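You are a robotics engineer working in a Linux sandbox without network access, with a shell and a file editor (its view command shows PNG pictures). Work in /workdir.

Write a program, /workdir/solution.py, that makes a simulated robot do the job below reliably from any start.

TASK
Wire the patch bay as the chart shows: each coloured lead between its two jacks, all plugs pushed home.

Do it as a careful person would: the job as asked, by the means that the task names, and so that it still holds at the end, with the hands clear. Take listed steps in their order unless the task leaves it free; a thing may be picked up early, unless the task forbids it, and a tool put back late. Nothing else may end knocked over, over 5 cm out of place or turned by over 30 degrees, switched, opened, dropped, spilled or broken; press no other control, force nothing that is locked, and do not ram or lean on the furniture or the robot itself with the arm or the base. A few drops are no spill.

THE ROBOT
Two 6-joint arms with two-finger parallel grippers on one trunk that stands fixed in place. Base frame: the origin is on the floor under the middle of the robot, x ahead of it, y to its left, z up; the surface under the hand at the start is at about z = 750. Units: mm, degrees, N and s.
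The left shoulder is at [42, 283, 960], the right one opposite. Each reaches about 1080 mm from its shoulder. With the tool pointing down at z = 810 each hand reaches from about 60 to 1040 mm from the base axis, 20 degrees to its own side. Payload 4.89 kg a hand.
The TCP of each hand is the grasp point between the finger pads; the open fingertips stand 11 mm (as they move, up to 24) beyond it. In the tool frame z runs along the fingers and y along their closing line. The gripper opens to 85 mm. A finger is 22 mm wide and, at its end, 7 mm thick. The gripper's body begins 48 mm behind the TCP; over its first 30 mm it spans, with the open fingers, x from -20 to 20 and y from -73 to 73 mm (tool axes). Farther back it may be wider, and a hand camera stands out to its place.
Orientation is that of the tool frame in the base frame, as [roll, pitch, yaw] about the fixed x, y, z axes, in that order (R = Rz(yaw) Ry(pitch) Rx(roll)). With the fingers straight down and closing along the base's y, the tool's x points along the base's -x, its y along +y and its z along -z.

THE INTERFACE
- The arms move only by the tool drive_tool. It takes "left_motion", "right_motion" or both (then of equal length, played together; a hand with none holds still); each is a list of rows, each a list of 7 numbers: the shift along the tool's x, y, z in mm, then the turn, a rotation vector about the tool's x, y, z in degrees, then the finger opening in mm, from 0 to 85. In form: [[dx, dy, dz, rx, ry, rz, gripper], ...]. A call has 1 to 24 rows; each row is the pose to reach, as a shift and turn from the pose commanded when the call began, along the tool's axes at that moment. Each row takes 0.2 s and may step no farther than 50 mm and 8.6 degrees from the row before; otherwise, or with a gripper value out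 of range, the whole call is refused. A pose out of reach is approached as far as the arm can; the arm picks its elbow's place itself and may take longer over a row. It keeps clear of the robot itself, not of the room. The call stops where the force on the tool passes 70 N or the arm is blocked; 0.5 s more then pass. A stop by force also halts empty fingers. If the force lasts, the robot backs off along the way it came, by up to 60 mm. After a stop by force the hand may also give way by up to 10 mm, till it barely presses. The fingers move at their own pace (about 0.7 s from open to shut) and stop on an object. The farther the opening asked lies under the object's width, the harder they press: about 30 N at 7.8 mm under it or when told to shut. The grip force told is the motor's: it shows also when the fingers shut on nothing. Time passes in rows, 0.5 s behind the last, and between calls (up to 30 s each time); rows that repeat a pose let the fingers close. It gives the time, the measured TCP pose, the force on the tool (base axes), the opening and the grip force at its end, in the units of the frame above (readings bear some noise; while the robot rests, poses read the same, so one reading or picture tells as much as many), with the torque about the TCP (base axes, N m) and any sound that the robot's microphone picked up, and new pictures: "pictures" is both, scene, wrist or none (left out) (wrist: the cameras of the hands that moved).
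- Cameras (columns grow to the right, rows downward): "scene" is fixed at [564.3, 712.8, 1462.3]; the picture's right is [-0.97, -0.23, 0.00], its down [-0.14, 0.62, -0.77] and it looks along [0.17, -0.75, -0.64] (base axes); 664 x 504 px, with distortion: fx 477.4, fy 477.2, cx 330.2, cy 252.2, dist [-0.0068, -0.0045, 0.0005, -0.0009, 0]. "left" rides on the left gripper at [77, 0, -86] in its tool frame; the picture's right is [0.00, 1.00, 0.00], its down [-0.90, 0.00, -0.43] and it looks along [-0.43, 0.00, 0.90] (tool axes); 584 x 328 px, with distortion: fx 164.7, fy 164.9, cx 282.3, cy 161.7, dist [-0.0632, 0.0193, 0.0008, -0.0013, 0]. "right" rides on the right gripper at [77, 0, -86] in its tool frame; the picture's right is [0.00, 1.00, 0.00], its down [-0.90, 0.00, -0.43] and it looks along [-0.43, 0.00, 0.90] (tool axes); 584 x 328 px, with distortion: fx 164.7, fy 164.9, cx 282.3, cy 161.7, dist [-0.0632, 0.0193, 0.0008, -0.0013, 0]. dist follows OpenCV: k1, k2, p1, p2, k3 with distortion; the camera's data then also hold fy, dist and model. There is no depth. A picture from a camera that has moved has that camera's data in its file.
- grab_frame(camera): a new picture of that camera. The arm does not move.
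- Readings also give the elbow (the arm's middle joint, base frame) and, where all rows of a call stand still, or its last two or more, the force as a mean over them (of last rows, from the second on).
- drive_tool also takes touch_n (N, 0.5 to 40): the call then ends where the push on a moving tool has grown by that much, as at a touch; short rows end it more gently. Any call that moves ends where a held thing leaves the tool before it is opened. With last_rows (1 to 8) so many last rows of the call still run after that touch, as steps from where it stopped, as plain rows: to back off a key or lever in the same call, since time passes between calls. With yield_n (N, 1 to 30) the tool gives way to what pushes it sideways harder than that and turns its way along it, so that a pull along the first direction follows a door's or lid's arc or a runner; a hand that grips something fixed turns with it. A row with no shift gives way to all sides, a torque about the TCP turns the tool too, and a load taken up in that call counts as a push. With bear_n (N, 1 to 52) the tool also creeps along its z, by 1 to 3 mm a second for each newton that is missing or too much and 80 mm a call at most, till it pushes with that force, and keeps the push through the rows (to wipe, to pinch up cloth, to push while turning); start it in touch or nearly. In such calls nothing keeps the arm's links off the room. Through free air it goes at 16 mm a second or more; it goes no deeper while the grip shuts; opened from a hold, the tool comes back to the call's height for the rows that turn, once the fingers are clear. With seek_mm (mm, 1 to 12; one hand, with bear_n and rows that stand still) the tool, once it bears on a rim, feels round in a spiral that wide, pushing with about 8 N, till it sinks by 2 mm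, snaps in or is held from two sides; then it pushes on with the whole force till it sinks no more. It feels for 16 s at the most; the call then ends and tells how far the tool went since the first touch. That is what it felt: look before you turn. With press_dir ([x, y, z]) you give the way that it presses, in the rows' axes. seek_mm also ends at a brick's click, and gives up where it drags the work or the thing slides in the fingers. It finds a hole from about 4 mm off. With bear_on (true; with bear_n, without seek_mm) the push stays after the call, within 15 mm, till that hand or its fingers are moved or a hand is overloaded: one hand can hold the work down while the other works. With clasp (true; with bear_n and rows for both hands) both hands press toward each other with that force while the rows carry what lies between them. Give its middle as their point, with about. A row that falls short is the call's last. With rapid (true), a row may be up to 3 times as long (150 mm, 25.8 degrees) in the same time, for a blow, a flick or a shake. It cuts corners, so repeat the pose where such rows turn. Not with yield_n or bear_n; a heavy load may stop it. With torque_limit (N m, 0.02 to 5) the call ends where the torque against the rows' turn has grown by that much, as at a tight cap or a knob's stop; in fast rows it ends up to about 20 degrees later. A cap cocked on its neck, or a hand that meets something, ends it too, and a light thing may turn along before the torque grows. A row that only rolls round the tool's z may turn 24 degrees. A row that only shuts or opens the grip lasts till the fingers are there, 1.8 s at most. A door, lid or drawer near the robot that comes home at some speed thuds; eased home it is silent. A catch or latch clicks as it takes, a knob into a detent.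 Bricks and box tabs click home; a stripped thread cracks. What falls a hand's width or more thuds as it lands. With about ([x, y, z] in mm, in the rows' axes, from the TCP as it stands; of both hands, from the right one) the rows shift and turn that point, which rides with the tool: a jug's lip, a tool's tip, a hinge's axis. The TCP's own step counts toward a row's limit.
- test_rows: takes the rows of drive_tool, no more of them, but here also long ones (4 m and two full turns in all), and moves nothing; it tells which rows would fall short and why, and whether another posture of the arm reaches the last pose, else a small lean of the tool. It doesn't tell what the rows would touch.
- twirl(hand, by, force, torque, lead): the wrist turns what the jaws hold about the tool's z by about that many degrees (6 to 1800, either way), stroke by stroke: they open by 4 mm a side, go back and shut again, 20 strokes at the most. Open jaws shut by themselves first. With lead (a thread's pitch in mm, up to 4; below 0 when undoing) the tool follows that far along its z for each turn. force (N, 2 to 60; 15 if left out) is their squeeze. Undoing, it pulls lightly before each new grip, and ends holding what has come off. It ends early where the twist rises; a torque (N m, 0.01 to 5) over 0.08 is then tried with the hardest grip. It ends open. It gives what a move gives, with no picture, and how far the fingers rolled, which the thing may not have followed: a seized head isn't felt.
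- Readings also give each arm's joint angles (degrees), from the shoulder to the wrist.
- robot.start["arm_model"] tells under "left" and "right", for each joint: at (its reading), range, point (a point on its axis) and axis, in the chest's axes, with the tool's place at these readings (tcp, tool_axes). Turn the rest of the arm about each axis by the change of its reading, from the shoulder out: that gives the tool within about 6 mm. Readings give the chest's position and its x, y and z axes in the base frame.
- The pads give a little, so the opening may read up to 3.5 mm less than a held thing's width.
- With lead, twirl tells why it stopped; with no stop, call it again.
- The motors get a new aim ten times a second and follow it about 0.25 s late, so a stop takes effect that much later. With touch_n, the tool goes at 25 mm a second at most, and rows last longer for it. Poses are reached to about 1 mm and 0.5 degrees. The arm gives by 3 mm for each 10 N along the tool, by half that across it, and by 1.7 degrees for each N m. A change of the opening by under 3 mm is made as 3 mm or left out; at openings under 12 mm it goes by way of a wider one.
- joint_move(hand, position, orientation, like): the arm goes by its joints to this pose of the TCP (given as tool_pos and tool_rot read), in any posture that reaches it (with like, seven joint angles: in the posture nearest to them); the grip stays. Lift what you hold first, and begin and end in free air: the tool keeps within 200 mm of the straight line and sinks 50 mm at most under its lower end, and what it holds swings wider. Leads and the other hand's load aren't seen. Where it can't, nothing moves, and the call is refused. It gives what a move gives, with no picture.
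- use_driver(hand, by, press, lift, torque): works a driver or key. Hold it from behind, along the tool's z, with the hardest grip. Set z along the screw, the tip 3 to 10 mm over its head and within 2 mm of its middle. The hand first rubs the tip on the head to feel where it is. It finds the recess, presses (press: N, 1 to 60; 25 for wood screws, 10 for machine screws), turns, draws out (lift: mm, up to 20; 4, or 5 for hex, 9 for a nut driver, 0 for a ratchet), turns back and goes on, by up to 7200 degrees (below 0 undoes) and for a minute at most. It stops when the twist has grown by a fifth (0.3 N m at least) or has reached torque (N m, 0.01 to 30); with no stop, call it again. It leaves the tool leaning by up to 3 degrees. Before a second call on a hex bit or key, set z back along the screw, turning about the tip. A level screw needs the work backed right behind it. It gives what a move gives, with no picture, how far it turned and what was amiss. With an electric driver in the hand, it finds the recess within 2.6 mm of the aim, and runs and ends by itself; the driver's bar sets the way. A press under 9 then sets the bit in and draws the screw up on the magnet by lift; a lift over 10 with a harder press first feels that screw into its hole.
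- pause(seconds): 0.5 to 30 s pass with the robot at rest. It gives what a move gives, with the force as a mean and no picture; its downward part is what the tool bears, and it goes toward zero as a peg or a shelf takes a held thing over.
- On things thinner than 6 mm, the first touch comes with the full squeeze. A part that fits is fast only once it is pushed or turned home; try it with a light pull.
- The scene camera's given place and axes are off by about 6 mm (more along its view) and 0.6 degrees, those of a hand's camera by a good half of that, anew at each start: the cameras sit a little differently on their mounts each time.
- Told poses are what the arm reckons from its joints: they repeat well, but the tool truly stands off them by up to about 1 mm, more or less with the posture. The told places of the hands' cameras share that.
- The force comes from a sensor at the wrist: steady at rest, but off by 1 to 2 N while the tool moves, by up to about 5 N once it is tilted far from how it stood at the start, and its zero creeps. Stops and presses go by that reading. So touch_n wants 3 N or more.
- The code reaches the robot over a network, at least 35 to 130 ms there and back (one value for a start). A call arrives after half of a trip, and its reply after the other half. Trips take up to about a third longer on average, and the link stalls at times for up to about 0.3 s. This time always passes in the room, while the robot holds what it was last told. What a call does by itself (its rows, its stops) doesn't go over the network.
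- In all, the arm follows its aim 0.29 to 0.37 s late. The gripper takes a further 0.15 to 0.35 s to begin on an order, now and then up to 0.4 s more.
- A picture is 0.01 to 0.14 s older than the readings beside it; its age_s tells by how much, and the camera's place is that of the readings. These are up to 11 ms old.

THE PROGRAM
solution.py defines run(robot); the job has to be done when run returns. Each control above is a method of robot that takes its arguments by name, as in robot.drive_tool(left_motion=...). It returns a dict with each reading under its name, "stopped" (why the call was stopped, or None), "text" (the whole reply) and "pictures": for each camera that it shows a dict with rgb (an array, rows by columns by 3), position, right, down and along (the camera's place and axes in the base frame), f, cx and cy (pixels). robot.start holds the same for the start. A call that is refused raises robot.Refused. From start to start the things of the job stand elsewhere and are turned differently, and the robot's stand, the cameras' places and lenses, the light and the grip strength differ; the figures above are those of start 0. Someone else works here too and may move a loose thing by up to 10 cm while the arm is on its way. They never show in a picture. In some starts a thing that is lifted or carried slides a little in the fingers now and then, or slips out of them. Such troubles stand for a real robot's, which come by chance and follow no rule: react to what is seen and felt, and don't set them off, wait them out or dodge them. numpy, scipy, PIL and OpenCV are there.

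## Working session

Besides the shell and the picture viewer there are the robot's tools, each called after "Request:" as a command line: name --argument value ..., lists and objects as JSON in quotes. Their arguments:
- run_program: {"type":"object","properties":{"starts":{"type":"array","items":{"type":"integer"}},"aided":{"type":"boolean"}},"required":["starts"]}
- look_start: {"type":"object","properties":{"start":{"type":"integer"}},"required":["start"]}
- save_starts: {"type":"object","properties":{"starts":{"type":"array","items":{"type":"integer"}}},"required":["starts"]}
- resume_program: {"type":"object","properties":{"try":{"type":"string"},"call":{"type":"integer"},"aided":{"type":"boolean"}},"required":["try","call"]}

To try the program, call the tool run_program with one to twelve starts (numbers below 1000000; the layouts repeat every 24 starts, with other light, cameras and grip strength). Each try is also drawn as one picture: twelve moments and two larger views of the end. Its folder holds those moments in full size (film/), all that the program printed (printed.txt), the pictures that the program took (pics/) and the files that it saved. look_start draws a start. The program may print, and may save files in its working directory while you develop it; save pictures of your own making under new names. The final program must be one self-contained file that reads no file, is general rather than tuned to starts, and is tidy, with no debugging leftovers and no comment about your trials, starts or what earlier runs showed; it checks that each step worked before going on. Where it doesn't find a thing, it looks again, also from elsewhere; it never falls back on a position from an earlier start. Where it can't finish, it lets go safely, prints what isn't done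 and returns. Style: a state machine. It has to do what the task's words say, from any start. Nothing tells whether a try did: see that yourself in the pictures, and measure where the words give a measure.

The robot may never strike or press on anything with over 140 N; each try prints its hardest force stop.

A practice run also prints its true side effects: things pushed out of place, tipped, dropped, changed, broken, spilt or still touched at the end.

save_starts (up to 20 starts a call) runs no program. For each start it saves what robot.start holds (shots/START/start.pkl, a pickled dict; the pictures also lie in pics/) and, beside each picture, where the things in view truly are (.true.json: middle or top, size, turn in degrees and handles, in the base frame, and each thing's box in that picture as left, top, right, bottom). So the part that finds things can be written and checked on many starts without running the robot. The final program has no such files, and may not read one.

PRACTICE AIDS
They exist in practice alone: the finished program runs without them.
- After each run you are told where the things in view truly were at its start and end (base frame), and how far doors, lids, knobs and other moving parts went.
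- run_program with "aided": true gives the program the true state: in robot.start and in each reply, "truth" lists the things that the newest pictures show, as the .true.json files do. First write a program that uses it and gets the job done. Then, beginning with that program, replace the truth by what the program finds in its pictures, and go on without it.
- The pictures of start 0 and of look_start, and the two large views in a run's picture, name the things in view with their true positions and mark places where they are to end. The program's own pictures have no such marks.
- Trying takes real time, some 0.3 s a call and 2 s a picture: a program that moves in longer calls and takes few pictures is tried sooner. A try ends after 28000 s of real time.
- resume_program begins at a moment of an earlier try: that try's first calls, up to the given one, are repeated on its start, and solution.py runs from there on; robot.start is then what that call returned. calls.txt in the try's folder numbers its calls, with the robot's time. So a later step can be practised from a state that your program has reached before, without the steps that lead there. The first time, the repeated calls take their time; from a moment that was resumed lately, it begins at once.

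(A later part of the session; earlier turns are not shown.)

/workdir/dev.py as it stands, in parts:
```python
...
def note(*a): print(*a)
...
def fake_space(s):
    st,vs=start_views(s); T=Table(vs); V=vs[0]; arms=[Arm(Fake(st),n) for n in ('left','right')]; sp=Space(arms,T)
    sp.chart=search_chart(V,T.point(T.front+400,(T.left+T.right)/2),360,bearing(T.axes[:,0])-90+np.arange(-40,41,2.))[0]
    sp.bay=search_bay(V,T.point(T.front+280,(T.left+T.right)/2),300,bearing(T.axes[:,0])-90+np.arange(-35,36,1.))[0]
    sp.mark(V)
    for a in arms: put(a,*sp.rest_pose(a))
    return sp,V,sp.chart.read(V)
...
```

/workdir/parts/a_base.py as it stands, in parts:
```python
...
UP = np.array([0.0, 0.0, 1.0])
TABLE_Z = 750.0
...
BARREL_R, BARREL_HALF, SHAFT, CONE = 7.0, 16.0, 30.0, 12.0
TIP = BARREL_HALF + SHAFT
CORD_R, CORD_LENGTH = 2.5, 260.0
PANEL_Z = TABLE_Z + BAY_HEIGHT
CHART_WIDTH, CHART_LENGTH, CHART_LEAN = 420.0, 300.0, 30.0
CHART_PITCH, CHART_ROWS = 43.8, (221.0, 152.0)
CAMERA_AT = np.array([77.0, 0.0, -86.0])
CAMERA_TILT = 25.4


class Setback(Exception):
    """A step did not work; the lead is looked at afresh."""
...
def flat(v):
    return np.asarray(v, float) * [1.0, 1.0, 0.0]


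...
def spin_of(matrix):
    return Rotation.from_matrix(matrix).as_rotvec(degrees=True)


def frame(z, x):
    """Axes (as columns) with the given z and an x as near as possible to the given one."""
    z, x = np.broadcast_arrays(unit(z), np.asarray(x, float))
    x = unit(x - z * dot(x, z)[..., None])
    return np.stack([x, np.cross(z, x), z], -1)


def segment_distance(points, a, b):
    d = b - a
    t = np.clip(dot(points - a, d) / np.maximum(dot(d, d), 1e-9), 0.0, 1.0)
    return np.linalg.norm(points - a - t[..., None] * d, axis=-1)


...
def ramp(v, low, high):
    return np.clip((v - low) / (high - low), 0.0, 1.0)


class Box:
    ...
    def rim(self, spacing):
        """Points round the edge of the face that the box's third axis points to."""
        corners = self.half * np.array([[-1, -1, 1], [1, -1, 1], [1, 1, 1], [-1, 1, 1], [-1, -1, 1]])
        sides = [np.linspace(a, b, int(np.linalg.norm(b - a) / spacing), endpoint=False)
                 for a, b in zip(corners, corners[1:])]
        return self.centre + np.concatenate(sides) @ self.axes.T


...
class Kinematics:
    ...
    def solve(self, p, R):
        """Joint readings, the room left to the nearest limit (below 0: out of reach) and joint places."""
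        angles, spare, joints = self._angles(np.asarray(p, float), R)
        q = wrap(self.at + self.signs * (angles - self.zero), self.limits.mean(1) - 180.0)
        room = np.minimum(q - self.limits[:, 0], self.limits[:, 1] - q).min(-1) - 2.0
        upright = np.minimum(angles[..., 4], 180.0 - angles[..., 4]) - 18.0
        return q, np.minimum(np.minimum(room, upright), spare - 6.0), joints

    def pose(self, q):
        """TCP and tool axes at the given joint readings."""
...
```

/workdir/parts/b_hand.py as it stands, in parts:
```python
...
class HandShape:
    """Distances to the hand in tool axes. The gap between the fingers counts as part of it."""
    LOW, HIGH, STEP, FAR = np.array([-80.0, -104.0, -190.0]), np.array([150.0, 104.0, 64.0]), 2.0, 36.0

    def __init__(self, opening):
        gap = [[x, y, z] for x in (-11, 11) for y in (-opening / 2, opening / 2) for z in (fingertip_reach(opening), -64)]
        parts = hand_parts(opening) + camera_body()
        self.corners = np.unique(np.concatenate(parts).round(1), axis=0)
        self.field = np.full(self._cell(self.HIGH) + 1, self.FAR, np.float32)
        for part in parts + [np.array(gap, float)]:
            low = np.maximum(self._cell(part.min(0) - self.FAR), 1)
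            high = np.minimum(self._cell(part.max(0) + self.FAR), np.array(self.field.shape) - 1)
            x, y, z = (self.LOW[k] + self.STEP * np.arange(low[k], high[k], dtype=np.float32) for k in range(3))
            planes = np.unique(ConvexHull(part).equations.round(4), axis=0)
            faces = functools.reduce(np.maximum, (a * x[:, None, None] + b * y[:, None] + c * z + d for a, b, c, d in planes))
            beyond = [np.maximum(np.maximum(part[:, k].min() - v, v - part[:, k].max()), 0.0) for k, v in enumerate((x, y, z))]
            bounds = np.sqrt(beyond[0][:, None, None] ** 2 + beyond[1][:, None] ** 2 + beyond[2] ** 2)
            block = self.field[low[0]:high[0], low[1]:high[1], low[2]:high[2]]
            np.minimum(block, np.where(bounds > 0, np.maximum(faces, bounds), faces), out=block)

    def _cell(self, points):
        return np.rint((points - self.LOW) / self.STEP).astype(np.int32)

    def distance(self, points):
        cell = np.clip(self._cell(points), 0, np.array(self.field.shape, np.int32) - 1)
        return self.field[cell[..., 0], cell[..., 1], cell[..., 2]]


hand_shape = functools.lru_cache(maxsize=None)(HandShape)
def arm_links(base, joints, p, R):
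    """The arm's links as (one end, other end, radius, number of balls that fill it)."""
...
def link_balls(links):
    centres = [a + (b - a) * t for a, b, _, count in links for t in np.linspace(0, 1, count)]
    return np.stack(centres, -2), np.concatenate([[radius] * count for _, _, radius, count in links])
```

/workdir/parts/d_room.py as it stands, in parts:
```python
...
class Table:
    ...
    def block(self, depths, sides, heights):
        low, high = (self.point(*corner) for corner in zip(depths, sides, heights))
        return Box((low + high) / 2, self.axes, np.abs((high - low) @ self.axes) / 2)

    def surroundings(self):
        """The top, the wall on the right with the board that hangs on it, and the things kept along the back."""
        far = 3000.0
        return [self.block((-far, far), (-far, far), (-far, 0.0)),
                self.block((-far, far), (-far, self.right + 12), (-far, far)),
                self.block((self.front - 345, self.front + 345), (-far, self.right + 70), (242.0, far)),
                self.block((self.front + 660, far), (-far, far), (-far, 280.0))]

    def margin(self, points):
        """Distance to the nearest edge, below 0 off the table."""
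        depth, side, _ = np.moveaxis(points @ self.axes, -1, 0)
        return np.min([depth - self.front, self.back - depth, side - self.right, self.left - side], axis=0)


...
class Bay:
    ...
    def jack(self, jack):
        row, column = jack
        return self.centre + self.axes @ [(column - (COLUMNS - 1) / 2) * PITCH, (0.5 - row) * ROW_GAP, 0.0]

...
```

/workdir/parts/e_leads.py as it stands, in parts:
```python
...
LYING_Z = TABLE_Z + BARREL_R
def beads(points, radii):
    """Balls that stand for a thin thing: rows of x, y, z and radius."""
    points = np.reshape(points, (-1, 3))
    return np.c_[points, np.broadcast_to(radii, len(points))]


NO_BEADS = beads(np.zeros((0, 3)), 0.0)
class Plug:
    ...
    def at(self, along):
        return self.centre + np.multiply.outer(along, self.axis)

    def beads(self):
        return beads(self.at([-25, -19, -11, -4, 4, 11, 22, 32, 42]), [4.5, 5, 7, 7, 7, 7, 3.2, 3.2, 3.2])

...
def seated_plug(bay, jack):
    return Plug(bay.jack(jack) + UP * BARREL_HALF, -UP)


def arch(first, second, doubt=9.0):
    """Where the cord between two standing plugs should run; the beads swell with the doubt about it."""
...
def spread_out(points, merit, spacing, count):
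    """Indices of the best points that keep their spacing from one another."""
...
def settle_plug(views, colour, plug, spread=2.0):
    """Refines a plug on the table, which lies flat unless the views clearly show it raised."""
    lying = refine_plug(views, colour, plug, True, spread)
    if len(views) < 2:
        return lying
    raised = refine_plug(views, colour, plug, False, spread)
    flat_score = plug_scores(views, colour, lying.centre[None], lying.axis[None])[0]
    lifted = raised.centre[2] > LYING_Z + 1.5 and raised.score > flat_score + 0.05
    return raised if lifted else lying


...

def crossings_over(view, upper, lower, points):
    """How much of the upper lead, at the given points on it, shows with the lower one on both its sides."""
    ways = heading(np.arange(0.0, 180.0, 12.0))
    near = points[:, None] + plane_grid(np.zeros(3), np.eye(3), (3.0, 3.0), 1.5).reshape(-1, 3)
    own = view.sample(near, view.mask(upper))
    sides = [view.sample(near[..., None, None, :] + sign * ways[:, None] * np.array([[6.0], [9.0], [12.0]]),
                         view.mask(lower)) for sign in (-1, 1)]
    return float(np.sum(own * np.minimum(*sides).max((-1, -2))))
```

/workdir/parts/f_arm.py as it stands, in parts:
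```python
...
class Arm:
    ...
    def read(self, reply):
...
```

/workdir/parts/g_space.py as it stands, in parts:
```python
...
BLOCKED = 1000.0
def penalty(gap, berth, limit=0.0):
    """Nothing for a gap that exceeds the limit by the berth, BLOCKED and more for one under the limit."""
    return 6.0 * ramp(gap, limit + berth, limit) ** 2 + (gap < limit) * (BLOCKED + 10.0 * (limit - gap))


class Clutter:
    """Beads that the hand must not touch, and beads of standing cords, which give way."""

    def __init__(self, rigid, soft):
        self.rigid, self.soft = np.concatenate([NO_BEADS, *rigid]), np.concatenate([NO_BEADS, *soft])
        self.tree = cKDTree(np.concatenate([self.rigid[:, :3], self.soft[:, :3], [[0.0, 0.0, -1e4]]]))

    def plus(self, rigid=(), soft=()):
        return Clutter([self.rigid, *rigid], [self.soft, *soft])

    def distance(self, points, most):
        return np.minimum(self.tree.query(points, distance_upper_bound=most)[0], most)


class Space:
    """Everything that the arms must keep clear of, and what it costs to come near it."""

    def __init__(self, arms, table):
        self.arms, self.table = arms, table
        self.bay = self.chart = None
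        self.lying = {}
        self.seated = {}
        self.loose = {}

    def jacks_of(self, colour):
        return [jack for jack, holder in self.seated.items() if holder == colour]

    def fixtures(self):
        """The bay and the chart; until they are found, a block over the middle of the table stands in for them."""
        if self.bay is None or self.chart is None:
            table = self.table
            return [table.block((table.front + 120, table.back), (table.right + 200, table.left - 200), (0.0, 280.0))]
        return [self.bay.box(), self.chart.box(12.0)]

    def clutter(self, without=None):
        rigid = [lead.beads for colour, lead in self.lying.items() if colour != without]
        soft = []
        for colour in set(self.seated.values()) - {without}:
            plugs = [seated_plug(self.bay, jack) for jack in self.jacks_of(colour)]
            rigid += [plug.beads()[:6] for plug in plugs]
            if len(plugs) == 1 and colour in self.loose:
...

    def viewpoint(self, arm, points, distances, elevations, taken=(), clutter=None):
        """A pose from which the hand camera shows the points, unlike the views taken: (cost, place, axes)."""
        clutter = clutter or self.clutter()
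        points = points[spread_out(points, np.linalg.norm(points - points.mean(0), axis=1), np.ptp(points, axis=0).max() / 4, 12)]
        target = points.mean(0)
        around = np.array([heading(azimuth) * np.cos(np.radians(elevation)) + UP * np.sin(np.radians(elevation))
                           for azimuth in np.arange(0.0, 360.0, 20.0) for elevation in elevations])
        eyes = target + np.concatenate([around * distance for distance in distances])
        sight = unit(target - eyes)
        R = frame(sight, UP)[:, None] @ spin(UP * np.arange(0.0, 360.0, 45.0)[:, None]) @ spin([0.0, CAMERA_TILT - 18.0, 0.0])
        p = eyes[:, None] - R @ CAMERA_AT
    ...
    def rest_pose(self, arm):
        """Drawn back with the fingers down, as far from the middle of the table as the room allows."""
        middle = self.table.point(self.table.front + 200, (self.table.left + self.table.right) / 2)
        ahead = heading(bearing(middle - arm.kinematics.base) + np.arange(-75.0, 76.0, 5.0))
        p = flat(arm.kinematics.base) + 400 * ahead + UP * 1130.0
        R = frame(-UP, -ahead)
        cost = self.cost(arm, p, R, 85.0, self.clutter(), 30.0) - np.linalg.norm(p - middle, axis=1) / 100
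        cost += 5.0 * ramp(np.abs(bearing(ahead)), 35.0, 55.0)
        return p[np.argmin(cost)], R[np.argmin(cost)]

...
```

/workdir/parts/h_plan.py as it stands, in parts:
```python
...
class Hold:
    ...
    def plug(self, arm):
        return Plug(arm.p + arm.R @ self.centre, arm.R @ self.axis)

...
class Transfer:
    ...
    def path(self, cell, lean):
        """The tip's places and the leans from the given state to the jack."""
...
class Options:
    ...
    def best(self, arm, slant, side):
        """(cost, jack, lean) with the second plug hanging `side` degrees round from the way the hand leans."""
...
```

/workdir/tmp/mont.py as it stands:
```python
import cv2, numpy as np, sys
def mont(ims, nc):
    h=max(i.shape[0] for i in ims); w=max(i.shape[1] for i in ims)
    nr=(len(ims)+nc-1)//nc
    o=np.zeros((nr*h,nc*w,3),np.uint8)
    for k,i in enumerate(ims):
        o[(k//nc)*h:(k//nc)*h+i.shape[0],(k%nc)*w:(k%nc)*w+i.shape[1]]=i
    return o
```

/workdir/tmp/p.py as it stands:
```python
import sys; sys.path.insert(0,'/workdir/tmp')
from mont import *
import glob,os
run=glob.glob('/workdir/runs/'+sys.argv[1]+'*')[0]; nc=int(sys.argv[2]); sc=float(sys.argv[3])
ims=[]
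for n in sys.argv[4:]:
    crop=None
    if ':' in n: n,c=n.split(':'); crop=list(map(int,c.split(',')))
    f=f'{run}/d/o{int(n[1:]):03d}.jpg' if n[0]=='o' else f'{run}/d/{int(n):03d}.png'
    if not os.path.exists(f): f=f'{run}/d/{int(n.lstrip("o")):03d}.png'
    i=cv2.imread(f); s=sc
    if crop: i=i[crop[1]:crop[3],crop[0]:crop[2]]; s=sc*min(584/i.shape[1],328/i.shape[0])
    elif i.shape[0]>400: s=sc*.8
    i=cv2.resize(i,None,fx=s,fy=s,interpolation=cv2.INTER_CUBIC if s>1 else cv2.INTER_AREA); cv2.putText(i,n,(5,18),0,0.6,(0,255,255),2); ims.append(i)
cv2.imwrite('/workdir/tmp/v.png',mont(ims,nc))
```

View /workdir/tmp/v.png

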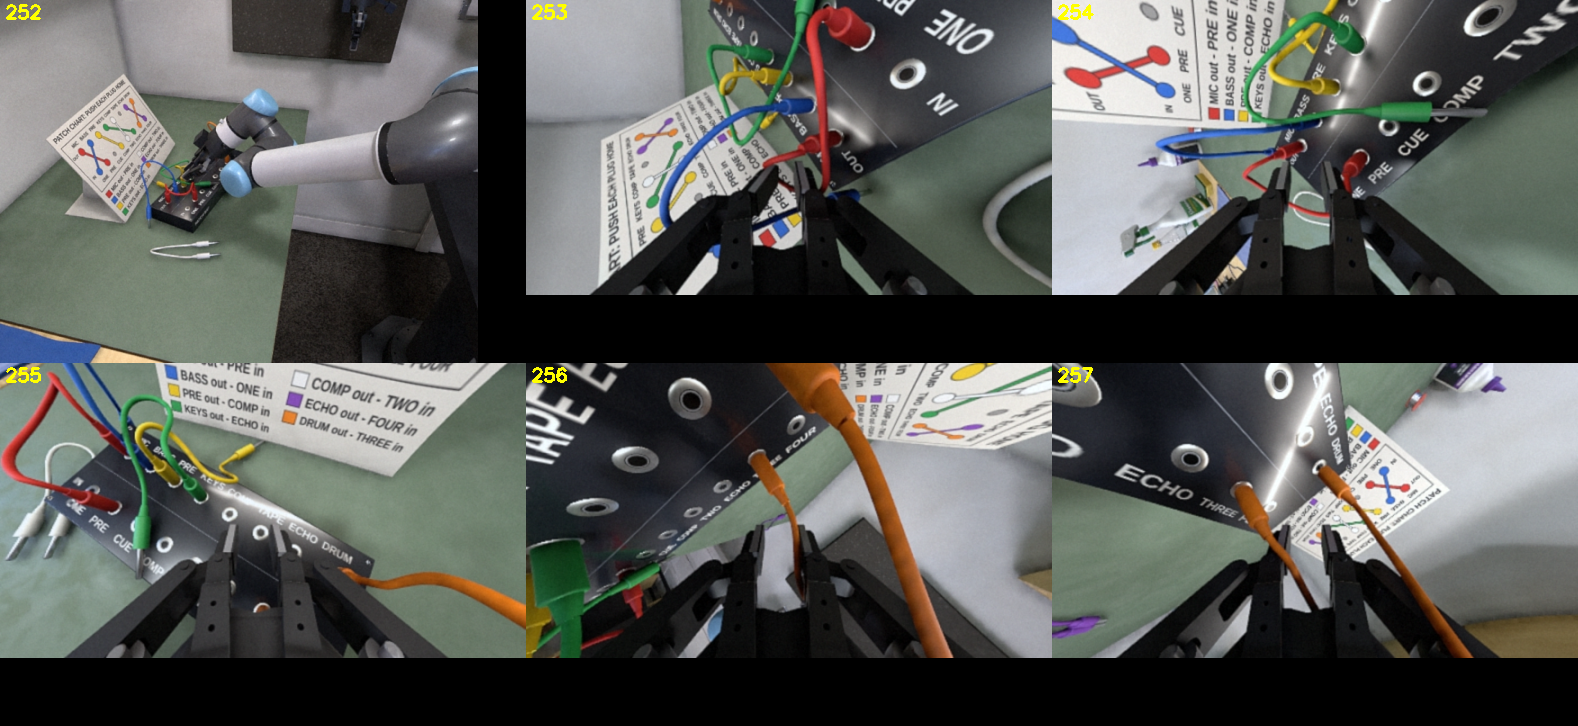

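```bash
cd /workdir; tmp/lg 010_start14 0 99999 200 | grep -E "direct|second plan|SETBACK|grasp (left|right)|STATE take_first" | cut -c1-230 | head -50; ls runs/010_start14/film
```

```text
[ 83.8 c39 p17] direct 1000.0 least 1.7 None None None
[ 83.8 c39 p17] grasp left plug 58 True 1.9 [681. 186. 757.] to [650. 69. 778.]
[ 138.8 c62 p22] direct 2.7 least 1.7 ('left', 35.0, 0.8, array([ 0. , -0.1, -1. ])) (0, 0) 105.0
[ 138.8 c62 p22] STATE take_first red
[ 220.2 c105 p30] second plan 1.0 left 35.0 0.0 28.0 leans [-49.0, -49.0, -49.0] [[-0.0, -48.0], [20.0, -64.0], [40.0, -64.0]]
[ 220.2 c105 p30] SETBACK no free way was found
[ 232.1 c111 p33] second plan 1.4 left 35.0 0.0 28.0 leans [-50.0, -50.0, -50.0, -50.0, -50.0] [[-40.0, -48.0], [-20.0, -64.0], [-0.0, -64.0], [20.0, -64.0], [40.0, -64.0]]
[ 297.5 c151 p41] direct 1000.0 least 6.4 None None None
[ 297.5 c151 p41] grasp right cord 42 False 3.6 [ 833. -561. 777.] to [ 683. -229. 789.]
[ 349.1 c174 p46] direct 1000.0 least 6.4 None None None
[ 349.1 c174 p46] SETBACK the lead cannot be taken hold of
[ 361.7 c181 p50] direct 1000.0 least 6.4 None None None
[ 361.7 c181 p50] SETBACK the lead cannot be taken hold of
[ 381.6 c189 p54] direct 1000.0 least 6.4 None None None
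[ 381.6 c189 p54] SETBACK the lead cannot be taken hold of
[ 397.5 c196 p58] direct 1000.0 least 6.4 None None None
[ 397.5 c196 p58] SETBACK the lead cannot be taken hold of
[ 408.8 c203 p62] direct 1000.0 least 6.4 None None None
[ 408.8 c203 p62] SETBACK the lead cannot be taken hold of
[ 423.6 c211 p66] direct 1000.0 least 1.7 None None None
[ 423.6 c211 p66] SETBACK the lead cannot be taken hold of
[ 452.6 c220 p70] direct 1000.0 least 1.7 None None None
[ 452.6 c220 p70] SETBACK the lead cannot be taken hold of
[ 469.4 c228 p74] direct 1000.0 least 1.7 None None None
[ 469.4 c228 p74] grasp right cord 42 False 6.1 [ 669. -486. 755.] to [647. -37. 777.]
[ 508.9 c247 p79] direct 1000.0 least 1.7 None None None
[ 508.9 c247 p79] grasp left cord 70 False 3.4 [653. 11. 762.] to [684. 39. 779.]
[ 551.5 c268 p84] direct 4.1 least 1.7 ('right', 35.0, 2.3, array([ 0., 0., -1.])) (0, 2) 285.0
[ 551.5 c268 p84] STATE take_first yellow
[ 641.4 c317 p92] second plan 1.0 right 35.0 0.0 28.0 leans [-19.0, -19.0, -19.0] [[-0.0, -48.0], [20.0, -48.0], [40.0, -64.0]]
[ 652.5 c322 p93] SETBACK stopped in row 3 (right hand): the force on the tool changed by as much as was asked; the commanded pose now lies on the row's line, as far along as the tool got
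[ 673.2 c332 p97] second plan 1.3 right 35.0 0.0 28.0 leans [-34.0, -34.0, -34.0, -34.0] [[-20.0, -32.0], [0.0, -48.0], [20.0, -64.0], [40.0, -64.0]]
[ 684.3 c337 p98] SETBACK stopped in row 3 (right hand): the force on the tool changed by as much as was asked; the commanded pose now lies on the row's line, as far along as the tool got
[ 694.0 c343 p101] second plan 1.5 right 35.0 0.2 28.0 leans [-34.0, -34.0, -34.0, -34.0] [[-20.0, -32.0], [-0.0, -48.0], [20.0, -64.0], [40.0, -64.0]]
[ 704.9 c348 p102] SETBACK stopped in row 3 (right hand): the force on the tool changed by as much as was asked; the commanded pose now lies on the row's line, as far along as the tool got
[ 719.8 c356 p106] direct 1000.0 least 2.1 None None None
[ 719.8 c356 p106] grasp left plug 58 True 1.1 [800. 234. 757.] to [648. 314. 778.]
[ 766.7 c376 p111] direct 2.6 least 2.1 ('right', 35.0, 0.5, array([ 0., -0., -1.])) (0, 3) 285.0
[ 766.7 c376 p111] STATE take_first green
[ 842.5 c419 p119] SETBACK the loose plug cannot be brought to its jack
[ 850.4 c424 p122] SETBACK the loose plug cannot be brought to its jack
[ 857.1 c429 p125] SETBACK the loose plug cannot be brought to its jack
[ 864.9 c434 p128] SETBACK the loose plug cannot be brought to its jack
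[ 871.3 c439 p131] SETBACK the loose plug cannot be brought to its jack
[ 885.5 c447 p135] direct 1000.0 least 1.5 None None None
[ 885.5 c447 p135] grasp left plug 70 False 0.1 [787. 130. 759.] to [701. 262. 779.]
[ 928.2 c466 p140] direct 2.0 least 1.5 ('right', 35.0, 0.5, array([ 0., -0., -1.])) (0, 4) 270.0
[ 928.2 c466 p140] STATE take_first white
[1028.0 c518 p151] SETBACK the loose plug was not found
[1054.3 c531 p158] SETBACK the loose plug was not found
00_0s.png
01_167s.png
02_654s.png
03_968s.png
04_1402s.png
05_1774s.png
06_2249s.png
07_2431s.png
08_2489s.png
09_2606s.png
10_2704s.png
11_2745s.png
```

```bash
cd /workdir; grep -nE "STATE (choose_lead|find_second|take_second)" runs/010_start0/log.txt | awk -F'[][ ]+' '{print $2,$4,$6,$7}' | head -40 | tr '\n' ';'; echo; grep -nE "STATE (choose_lead|find_second|take_second)" runs/010_start14/log.txt | awk -F'[][ ]+' '{print $2,$4,$6,$7}' | head -24 | tr '\n' ';'
```

```text
72.8 p13 choose_lead None;282.9 p37 find_second red;299.4 p40 take_second red;342.4 p44 choose_lead red;356.8 p48 choose_lead blue;371.6 p52 choose_lead blue;389.3 p56 choose_lead blue;402.8 p60 choose_lead blue;416.7 p64 choose_lead blue;528.5 p78 find_second yellow;559.9 p83 take_second yellow;559.9 p83 choose_lead yellow;559.9 p84 find_second yellow;569.3 p86 take_second yellow;569.3 p86 choose_lead yellow;569.3 p87 find_second yellow;576.0 p89 take_second yellow;576.0 p89 choose_lead yellow;576.0 p90 find_second yellow;580.6 p92 take_second yellow;580.6 p92 choose_lead yellow;580.6 p93 find_second yellow;587.9 p95 take_second yellow;587.9 p95 choose_lead yellow;708.8 p109 find_second green;722.9 p112 take_second green;722.9 p112 choose_lead green;722.9 p113 find_second green;734.3 p116 take_second green;734.3 p116 choose_lead green;734.3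 p117 find_second green;740.2 p119 take_second green;740.2 p119 choose_lead green;740.2 p120 find_second green;747.4 p122 take_second green;747.4 p122 choose_lead green;747.4 p123 find_second green;753.3 p125 take_second green;753.3 p125 choose_lead green;767.4 p129 choose_lead white;
71.7 p13 choose_lead None;195.5 p27 find_second red;220.2 p30 take_second red;220.2 p30 choose_lead red;220.2 p31 find_second red;232.1 p33 take_second red;275.7 p37 choose_lead red;349.1 p46 choose_lead blue;361.7 p50 choose_lead blue;381.6 p54 choose_lead blue;397.5 p58 choose_lead blue;408.8 p62 choose_lead blue;423.6 p66 choose_lead yellow;452.6 p70 choose_lead yellow;617.4 p89 find_second yellow;641.4 p92 take_second yellow;654.4 p93 choose_lead yellow;654.4 p94 find_second yellow;673.2 p97 take_second yellow;686.3 p98 choose_lead yellow;686.3 p99 find_second yellow;694.0 p101 take_second yellow;706.8 p102 choose_lead yellow;829.5 p116 find_second green;
```

```bash
cd /workdir; python3 tmp/p.py 010_start0 3 0.8 43 44 77 233 245 247; cp tmp/v.png tmp/v1.png; python3 tmp/p.py 010_start14 3 0.8 29 36 37 88 91 101; python3 -c "
import cv2,numpy as np
a=cv2.imread('/workdir/tmp/v1.png');b=cv2.imread('/workdir/tmp/v.png');print(a.shape,b.shape)
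w=max(a.shape[1],b.shape[1]);p=lambda x:np.pad(x,((0,0),(0,w-x.shape[1]),(0,0)))
cv2.imwrite('/workdir/tmp/v.png',np.vstack([p(a),p(b)]))"
```

```text
(646, 1401, 3) (524, 1401, 3)
```

View /workdir/tmp/v.png

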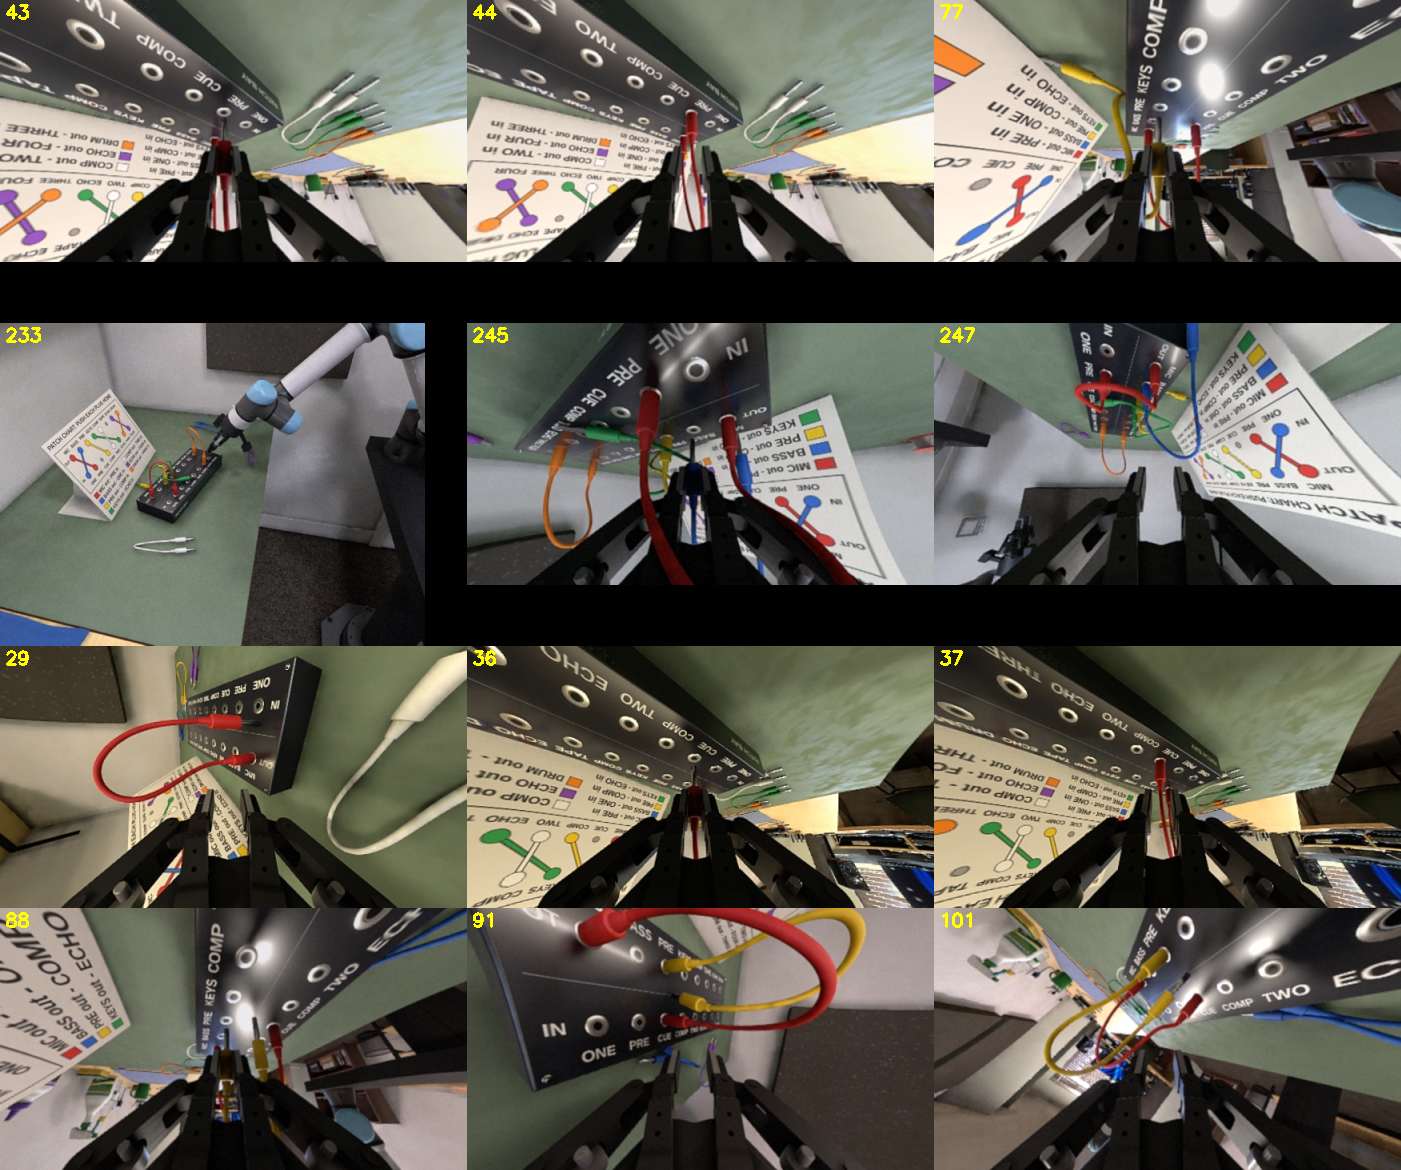

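```bash
cd /workdir; mkdir -p bak && cp -r parts bak/parts_ctx4
python3 - <<'E'
import re
def sub(f,a,b,n=1):
    s=open(f).read(); assert s.count(a)>=1,(f,a[:60]); assert n!=1 or s.count(a)==1,(f,a[:60],s.count(a)); open(f,'w').write(s.replace(a,b))
# hand field: far value
sub('parts/b_hand.py','''LOW, HIGH, STEP, FAR = np.array([-80.0, -104.0, -190.0]), np.array([150.0, 104.0, 64.0]), 2.0, 36.0''','''LOW, HIGH, STEP, NEAR = np.array([-80.0, -104.0, -190.0]), np.array([150.0, 104.0, 64.0]), 2.0, 36.0''')
sub('parts/b_hand.py','self._cell(self.HIGH) + 1, self.FAR,','self._cell(self.HIGH) + 1, FAR,')
sub('parts/b_hand.py','part.min(0) - self.FAR','part.min(0) - self.NEAR')
sub('parts/b_hand.py','part.max(0) + self.FAR','part.max(0) + self.NEAR')
sub('parts/a_base.py','CAMERA_TILT = 25.4\n','CAMERA_TILT = 25.4\nFAR = 99.0\n')
sub('parts/a_base.py','CORD_R, CORD_LENGTH = 2.5, 260.0\n','CORD_R, CORD_LENGTH = 2.5, 260.0\nLEG, LEG_GAP, ARCH_HEIGHT = 146.0, 40.0, 160.0\n')
sub('parts/e_leads.py','raised.centre[2] > LYING_Z + 1.5','raised.centre[2] > LYING_Z + 3.0')
s=open('parts/e_leads.py').read()
i=s.index('\n\ndef crossings_over'); open('tmp/crossings.txt','w').write(s[i:]); s=s[:i]
open('parts/e_leads.py','w').write(s)

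s=open('parts/g_space.py').read()
a=s.index('class Clutter:'); b=s.index('    def viewpoint(')
new='''class Clutter:
    """Beads that the hand must not touch, beads of cords that give way, and zones to stay out of."""

    def __init__(self, rigid, soft, zones=None):
        self.rigid, self.soft = np.concatenate([NO_BEADS, *rigid]), np.concatenate([NO_BEADS, *soft])
        self.strict, self.zones = zones is not None, zones or []
        self.tree = cKDTree(np.concatenate([self.rigid[:, :3], self.soft[:, :3], [[0.0, 0.0, -1e4]]]))

    def plus(self, rigid=(), soft=()):
        return Clutter([self.rigid, *rigid], [self.soft, *soft])

    def distance(self, points, most):
        return np.minimum(self.tree.query(points, distance_upper_bound=most)[0], most)


class Space:
    """Everything that the arms must keep clear of, and what it costs to come near it."""

    def __init__(self, arms, table):
        self.arms, self.table = arms, table
        self.bay = self.chart = None
        self.lying = {}
        self.seated = {}
        self.loose = {}

    def jacks_of(self, colour):
        return [jack for jack, holder in self.seated.items() if holder == colour]

    def spans(self):
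        """The two ends on the panel of each lead that is wired."""
        ends = ([self.bay.jack(jack) for jack in self.jacks_of(colour)] for colour in dict.fromkeys(self.seated.values()))
        return [pair for pair in ends if len(pair) == 2]

    def fixtures(self):
        """The bay and the chart; until they are found, a block over the middle of the table stands in for them."""
        if self.bay is None or self.chart is None:
            table = self.table
            return [table.block((table.front + 120, table.back), (table.right + 200, table.left - 200), (0.0, 280.0))]
        return [self.bay.box(), self.chart.box(12.0)]

    def clutter(self, without=None, strict=False):
        """The leads. Strictly, a zone round each standing one is closed, since the hand could hook its cord."""
        rigid = [lead.beads for colour, lead in self.lying.items() if colour != without]
        soft, zones, half = [], [], ARCH_HEIGHT / 2
        for colour in sorted(set(self.seated.values()) - {without}):
            plugs = [seated_plug(self.bay, jack) for jack in self.jacks_of(colour)]
            rigid += [plug.beads()[:6] for plug in plugs]
            way, middle = plugs[-1].centre - plugs[0].centre, np.mean([plug.at(BARREL_HALF - half) for plug in plugs], axis=0)
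            zones.append(Box(middle, frame(UP, way), [np.linalg.norm(way) / 2 + 20.0, 24.0, half]) if len(plugs) == 2 else
                         Box(middle, self.bay.axes, [70.0, 70.0, half + 10.0]))
            if len(plugs) == 1 and colour in self.loose:
                plugs.append(self.loose[colour])
                rigid.append(self.loose[colour].beads())
            if len(plugs) == 2:
                cord = arch(*plugs)
                soft += [cord, beads(np.linspace(cord[:11:2, :3], cord[:-12:-2, :3], 5)[1:-1], 0.0)]
        return Clutter(rigid, soft, zones if strict else None)

    def cost(self, arm, p, R, opening, clutter, berth=6.0, load=None):
        """The cost of each tool pose; `load` gives the balls that a carried lead fills at such poses."""
        shape = np.broadcast_shapes(p.shape[:-1], R.shape[:-2])
        p, R = np.broadcast_to(p, shape + (3,)).reshape(-1, 3), np.broadcast_to(R, shape + (3, 3)).reshape(-1, 3, 3)
        _, room, joints = arm.kinematics.solve(p, R)
        cost = 2.0 * ramp(room, 15.0, 0.0) ** 2 + (room < 0) * (BLOCKED - 10.0 * room)
        boxes = self.table.surroundings()[1:] + self.fixtures() + clutter.zones
        reachable = np.flatnonzero(room >= 0)
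        for k in range(0, len(reachable), 500):
            part = reachable[k:k + 500]
            cost[part] += (self._arm_cost(arm, p[part], R[part], joints[part], clutter, boxes)
                           + self._hand_cost(p[part], R[part], hand_shape(opening), clutter, boxes, berth))
            if load is not None:
                cost[part] += self._load_cost(*load(p[part], R[part]), clutter, boxes)
        return cost.reshape(shape)

    def _arm_cost(self, arm, p, R, joints, clutter, boxes):
        balls, radii = link_balls(arm_links(arm.kinematics.base, joints, p, R))
        gap = (np.min([box.distance(balls) for box in boxes] + [balls[..., 2] - TABLE_Z], axis=0) - radii).min(1)
        hand = np.stack([p - 20 * R[..., 2], p - 90 * R[..., 2], p + R @ (CAMERA_AT - [10, 0, 10])], 1)
        own = segment_distance(hand, joints[:, None, 0], joints[:, None, 1]).min(1) - 100.0
        other = next(a for a in self.arms if a is not arm)
        apart = other.waiting.query(np.concatenate([balls[:, 5:], hand], 1), distance_upper_bound=190.0)[0].min(1) - 125.0
        leads = (clutter.distance(balls[:, -13:], 90.0) - radii[-13:]).min(1)
        return penalty(np.min([gap, own, apart], axis=0), 22.0, 6.0) + 2 * ramp(leads, 30.0, 0.0) + 10 * ramp(leads, 5.0, -20.0)

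    def _hand_cost(self, p, R, shape, clutter, boxes, berth):
        corners = p[:, None] + shape.corners @ R.transpose(0, 2, 1)
        cost = penalty(corners[..., 2].min(1) - TABLE_Z, max(berth - 6.0, 0.01))
        middle = p - 55 * R[..., 2]
        gap = np.full(len(p), FAR)
        for box in boxes:
            near = box.distance(middle) < 135 + berth
            gap[near] = np.minimum(gap[near], box.distance(corners[near]).min(1, initial=FAR))

        def gaps(things):
            inside = np.all((things[:, :3] > middle.min(0) - 170) & (things[:, :3] < middle.max(0) + 170), axis=1)
            local = (things[inside, :3] - p[:, None]).astype(np.float32) @ R.astype(np.float32)
            return shape.distance(local) - things[inside, 3], things[inside, 3]

        rims = beads(np.concatenate([box.rim(10.0) for box in self.fixtures()] + [box.rim(20.0) for box in clutter.zones]), 0.0)
        cost += penalty(np.minimum(gap, gaps(rims)[0].min(1, initial=FAR)), berth, 0.5)
        cost += penalty(gaps(clutter.rigid)[0].min(1, initial=FAR), 2.0 + berth, -1.0)
        soft, radii = gaps(clutter.soft)
        return cost + (np.maximum(berth - soft, 0.0) / (2.0 + 1.5 * radii + berth)).sum(1)

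    def _load_cost(self, balls, radii, clutter, boxes):
        dragging = ramp((balls[..., 2] - radii).min(1), TABLE_Z, TABLE_Z - 40.0)
        balls = np.maximum(balls, [-np.inf, -np.inf, TABLE_Z])
        gap = (np.min([box.distance(balls) for box in boxes], axis=0) - radii).min(1)
        leads = (clutter.distance(balls, 90.0) - radii).min(1)
        return (np.minimum(penalty(gap, 25.0, -8.0), np.inf if clutter.strict else 4.0) + 2.0 * ramp(leads, 12.0, -15.0)
                + 0.5 * dragging + 1.5 * ramp(self.table.margin(balls).min(1), 70.0, -30.0) ** 2)

'''
s=s[:a]+new+s[b:]
s=s.replace('''    def viewpoint(self, arm, points, distances, elevations, taken=(), clutter=None):''','''    def viewpoint(self, arm, points, distances, elevations, taken=()):''')
s=s.replace('clutter = clutter or self.clutter()','clutter = self.clutter(strict=True)')
s=s.replace('self.cost(arm, p, R, 85.0, self.clutter(), 30.0)','self.cost(arm, p, R, 85.0, self.clutter(strict=True), 30.0)')
s+='''

class Route:
    """A way through free air. Only its first and last stretch, straight out and in, may pass close to standing leads."""
    STEP, TURN_STEP, STEP_COST, STOP_COST = 18.0, 6.0, 0.06, 0.4

    def __init__(self, space, arm, p, R, load):
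        self.space, self.arm, self.load, self.kinematics = space, arm, load, arm.kinematics
        self.lenient, self.strict = space.clutter(), space.clutter(strict=True)
        self.nodes, self.exits = [arm.q, self.kinematics.solve(p, R)[0]], set()
        self.path = [0, 1]
        if self.leg(0, 1).max() > 0.3:
            self.add_stopovers()
            self.search()
        note("    route", arm.name, self.path, [(self.leg(i, j).sum().round(1), self.leg(i, j).max().round(1)) for i, j in itertools.pairwise(self.path)])  #D

    def price(self, places, axes, clutter):
        return self.space.cost(self.arm, places, axes, self.arm.span, clutter, 16.0, self.load)

    def sweep(self, i, j, step, turn_step):
        a, b = self.nodes[i], self.nodes[j]
        places, axes = self.kinematics.pose(np.linspace(a, b, 61))
        turns = np.degrees(np.linalg.norm(np.diff(axes, axis=0), axis=(1, 2)) / np.sqrt(2))
        run = np.r_[0.0, np.cumsum(np.maximum(np.linalg.norm(np.diff(places, axis=0), axis=1) / step, turns / turn_step))]
        t = np.interp(np.linspace(0, run[-1], int(run[-1]) + 2)[1:], run, np.linspace(0, 1, 61))
        return self.kinematics.pose(a + (b - a) * t[:, None])

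    def leg(self, i, j):
        """The costs along a leg. An arm that stands too close to something may draw back from it."""
        cost = self.price(*self.sweep(i, j, self.STEP, self.TURN_STEP), self.lenient if (i, j) in self.exits else self.strict)
        if i == 0 and (i, j) in self.exits:
            excused = self.price(self.arm.p, self.arm.R, self.lenient)
            cost = np.where((cost >= BLOCKED) & (cost < excused + 15.0) & (np.arange(len(cost)) < 5), cost % BLOCKED / 20 + 6.0, cost)
        return cost + self.STEP_COST

    def add_free(self, tries, count):
        places, axes = self.kinematics.pose(tries)
        detour = sum(np.abs(tries - end).max(1) for end in self.nodes[:2])
        merit = -self.price(places, axes, self.strict) - detour / 80
        free, first = merit > -BLOCKED, len(self.nodes)
        self.nodes += list(tries[free][spread_out(places[free], merit[free], 55.0, count)])
        return range(first, len(self.nodes))

    def add_stopovers(self):
        for end in (0, 1):
            place, axes = self.kinematics.pose(self.nodes[end])
            shifted = np.array([place + UP * up - flat(axes[:, 2]) * out for up in (0, 50, 110, 190, 280) for out in (0, 70, 150, 240)][1:])
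            tries, room, _ = self.kinematics.solve(shifted, np.broadcast_to(axes, (len(shifted), 3, 3)))
            self.exits |= {(node, 1) if end else (0, node) for node in self.add_free(tries[room > 0], 8)}
        chance, (a, b) = np.random.default_rng(1), self.nodes[:2]
        between = a + (b - a) * np.clip(chance.uniform(-0.3, 1.3, (160, 1)), 0.0, 1.0)
        self.add_free(between + chance.uniform([-20, -45, -20, -25, -15, -30], [20, 0, 45, 25, 15, 30], (160, 6)), 14)

    def search(self):
        """The cheapest path, with each leg priced only once it lies on the path that looks best."""
        places, axes = self.kinematics.pose(np.array(self.nodes))
        own = self.price(places, axes, self.strict)
        turns = np.degrees(np.linalg.norm(axes[:, None] - axes, axis=(2, 3)) / np.sqrt(2))
        steps = np.maximum(np.linalg.norm(places[:, None] - places, axis=2) / self.STEP, turns / self.TURN_STEP)
        weights = self.STOP_COST + 1.5 * self.STEP_COST * steps + 0.5 * own[:, None] + own + BLOCKED * (own[:, None] >= BLOCKED)
        fresh, priced = sorted(self.exits), set()
        while True:
            for i, j in fresh:
                weights[i, j] = self.STOP_COST + self.leg(i, j).sum()
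            priced.update(fresh)
            total, before = csgraph.dijkstra(weights, indices=0, return_predecessors=True)
            if total[1] >= BLOCKED:
                raise Setback("no free way was found")
            self.path = [1]
            while self.path[0] != 0:
                self.path.insert(0, int(before[self.path[0]]))
            fresh = [leg for leg in itertools.pairwise(self.path) if leg not in priced]
            if not fresh:
                return

    def poses(self, pace):
        legs = [self.sweep(i, j, 40.0 * pace, 7.4 * pace) for i, j in itertools.pairwise(self.path)]
        return map(np.concatenate, zip(*legs))
'''
open('parts/g_space.py','w').write(s)
E
grep -n "places\[-1\]" -r parts; ./py -c "
from dev import *
sp,V,w=fake_space(0)
a=sp.arms[1]; p=np.array([800.,-100,900]); R=frame([0.3,0.4,-1],[1,0,0])
q=a.kinematics.solve(p,R)[0]; pp,RR=a.kinematics.pose(q); print(pp-p, spin_of(RR.T@R))
" 2>&1 | tail -3; cat py
```

```text
[0. 0. 0.] [-0. -0.  0.]
#!/bin/bash
cd /workdir; PYTHONPATH=$PYTHONPATH:/workdir exec python3 "$@"
```

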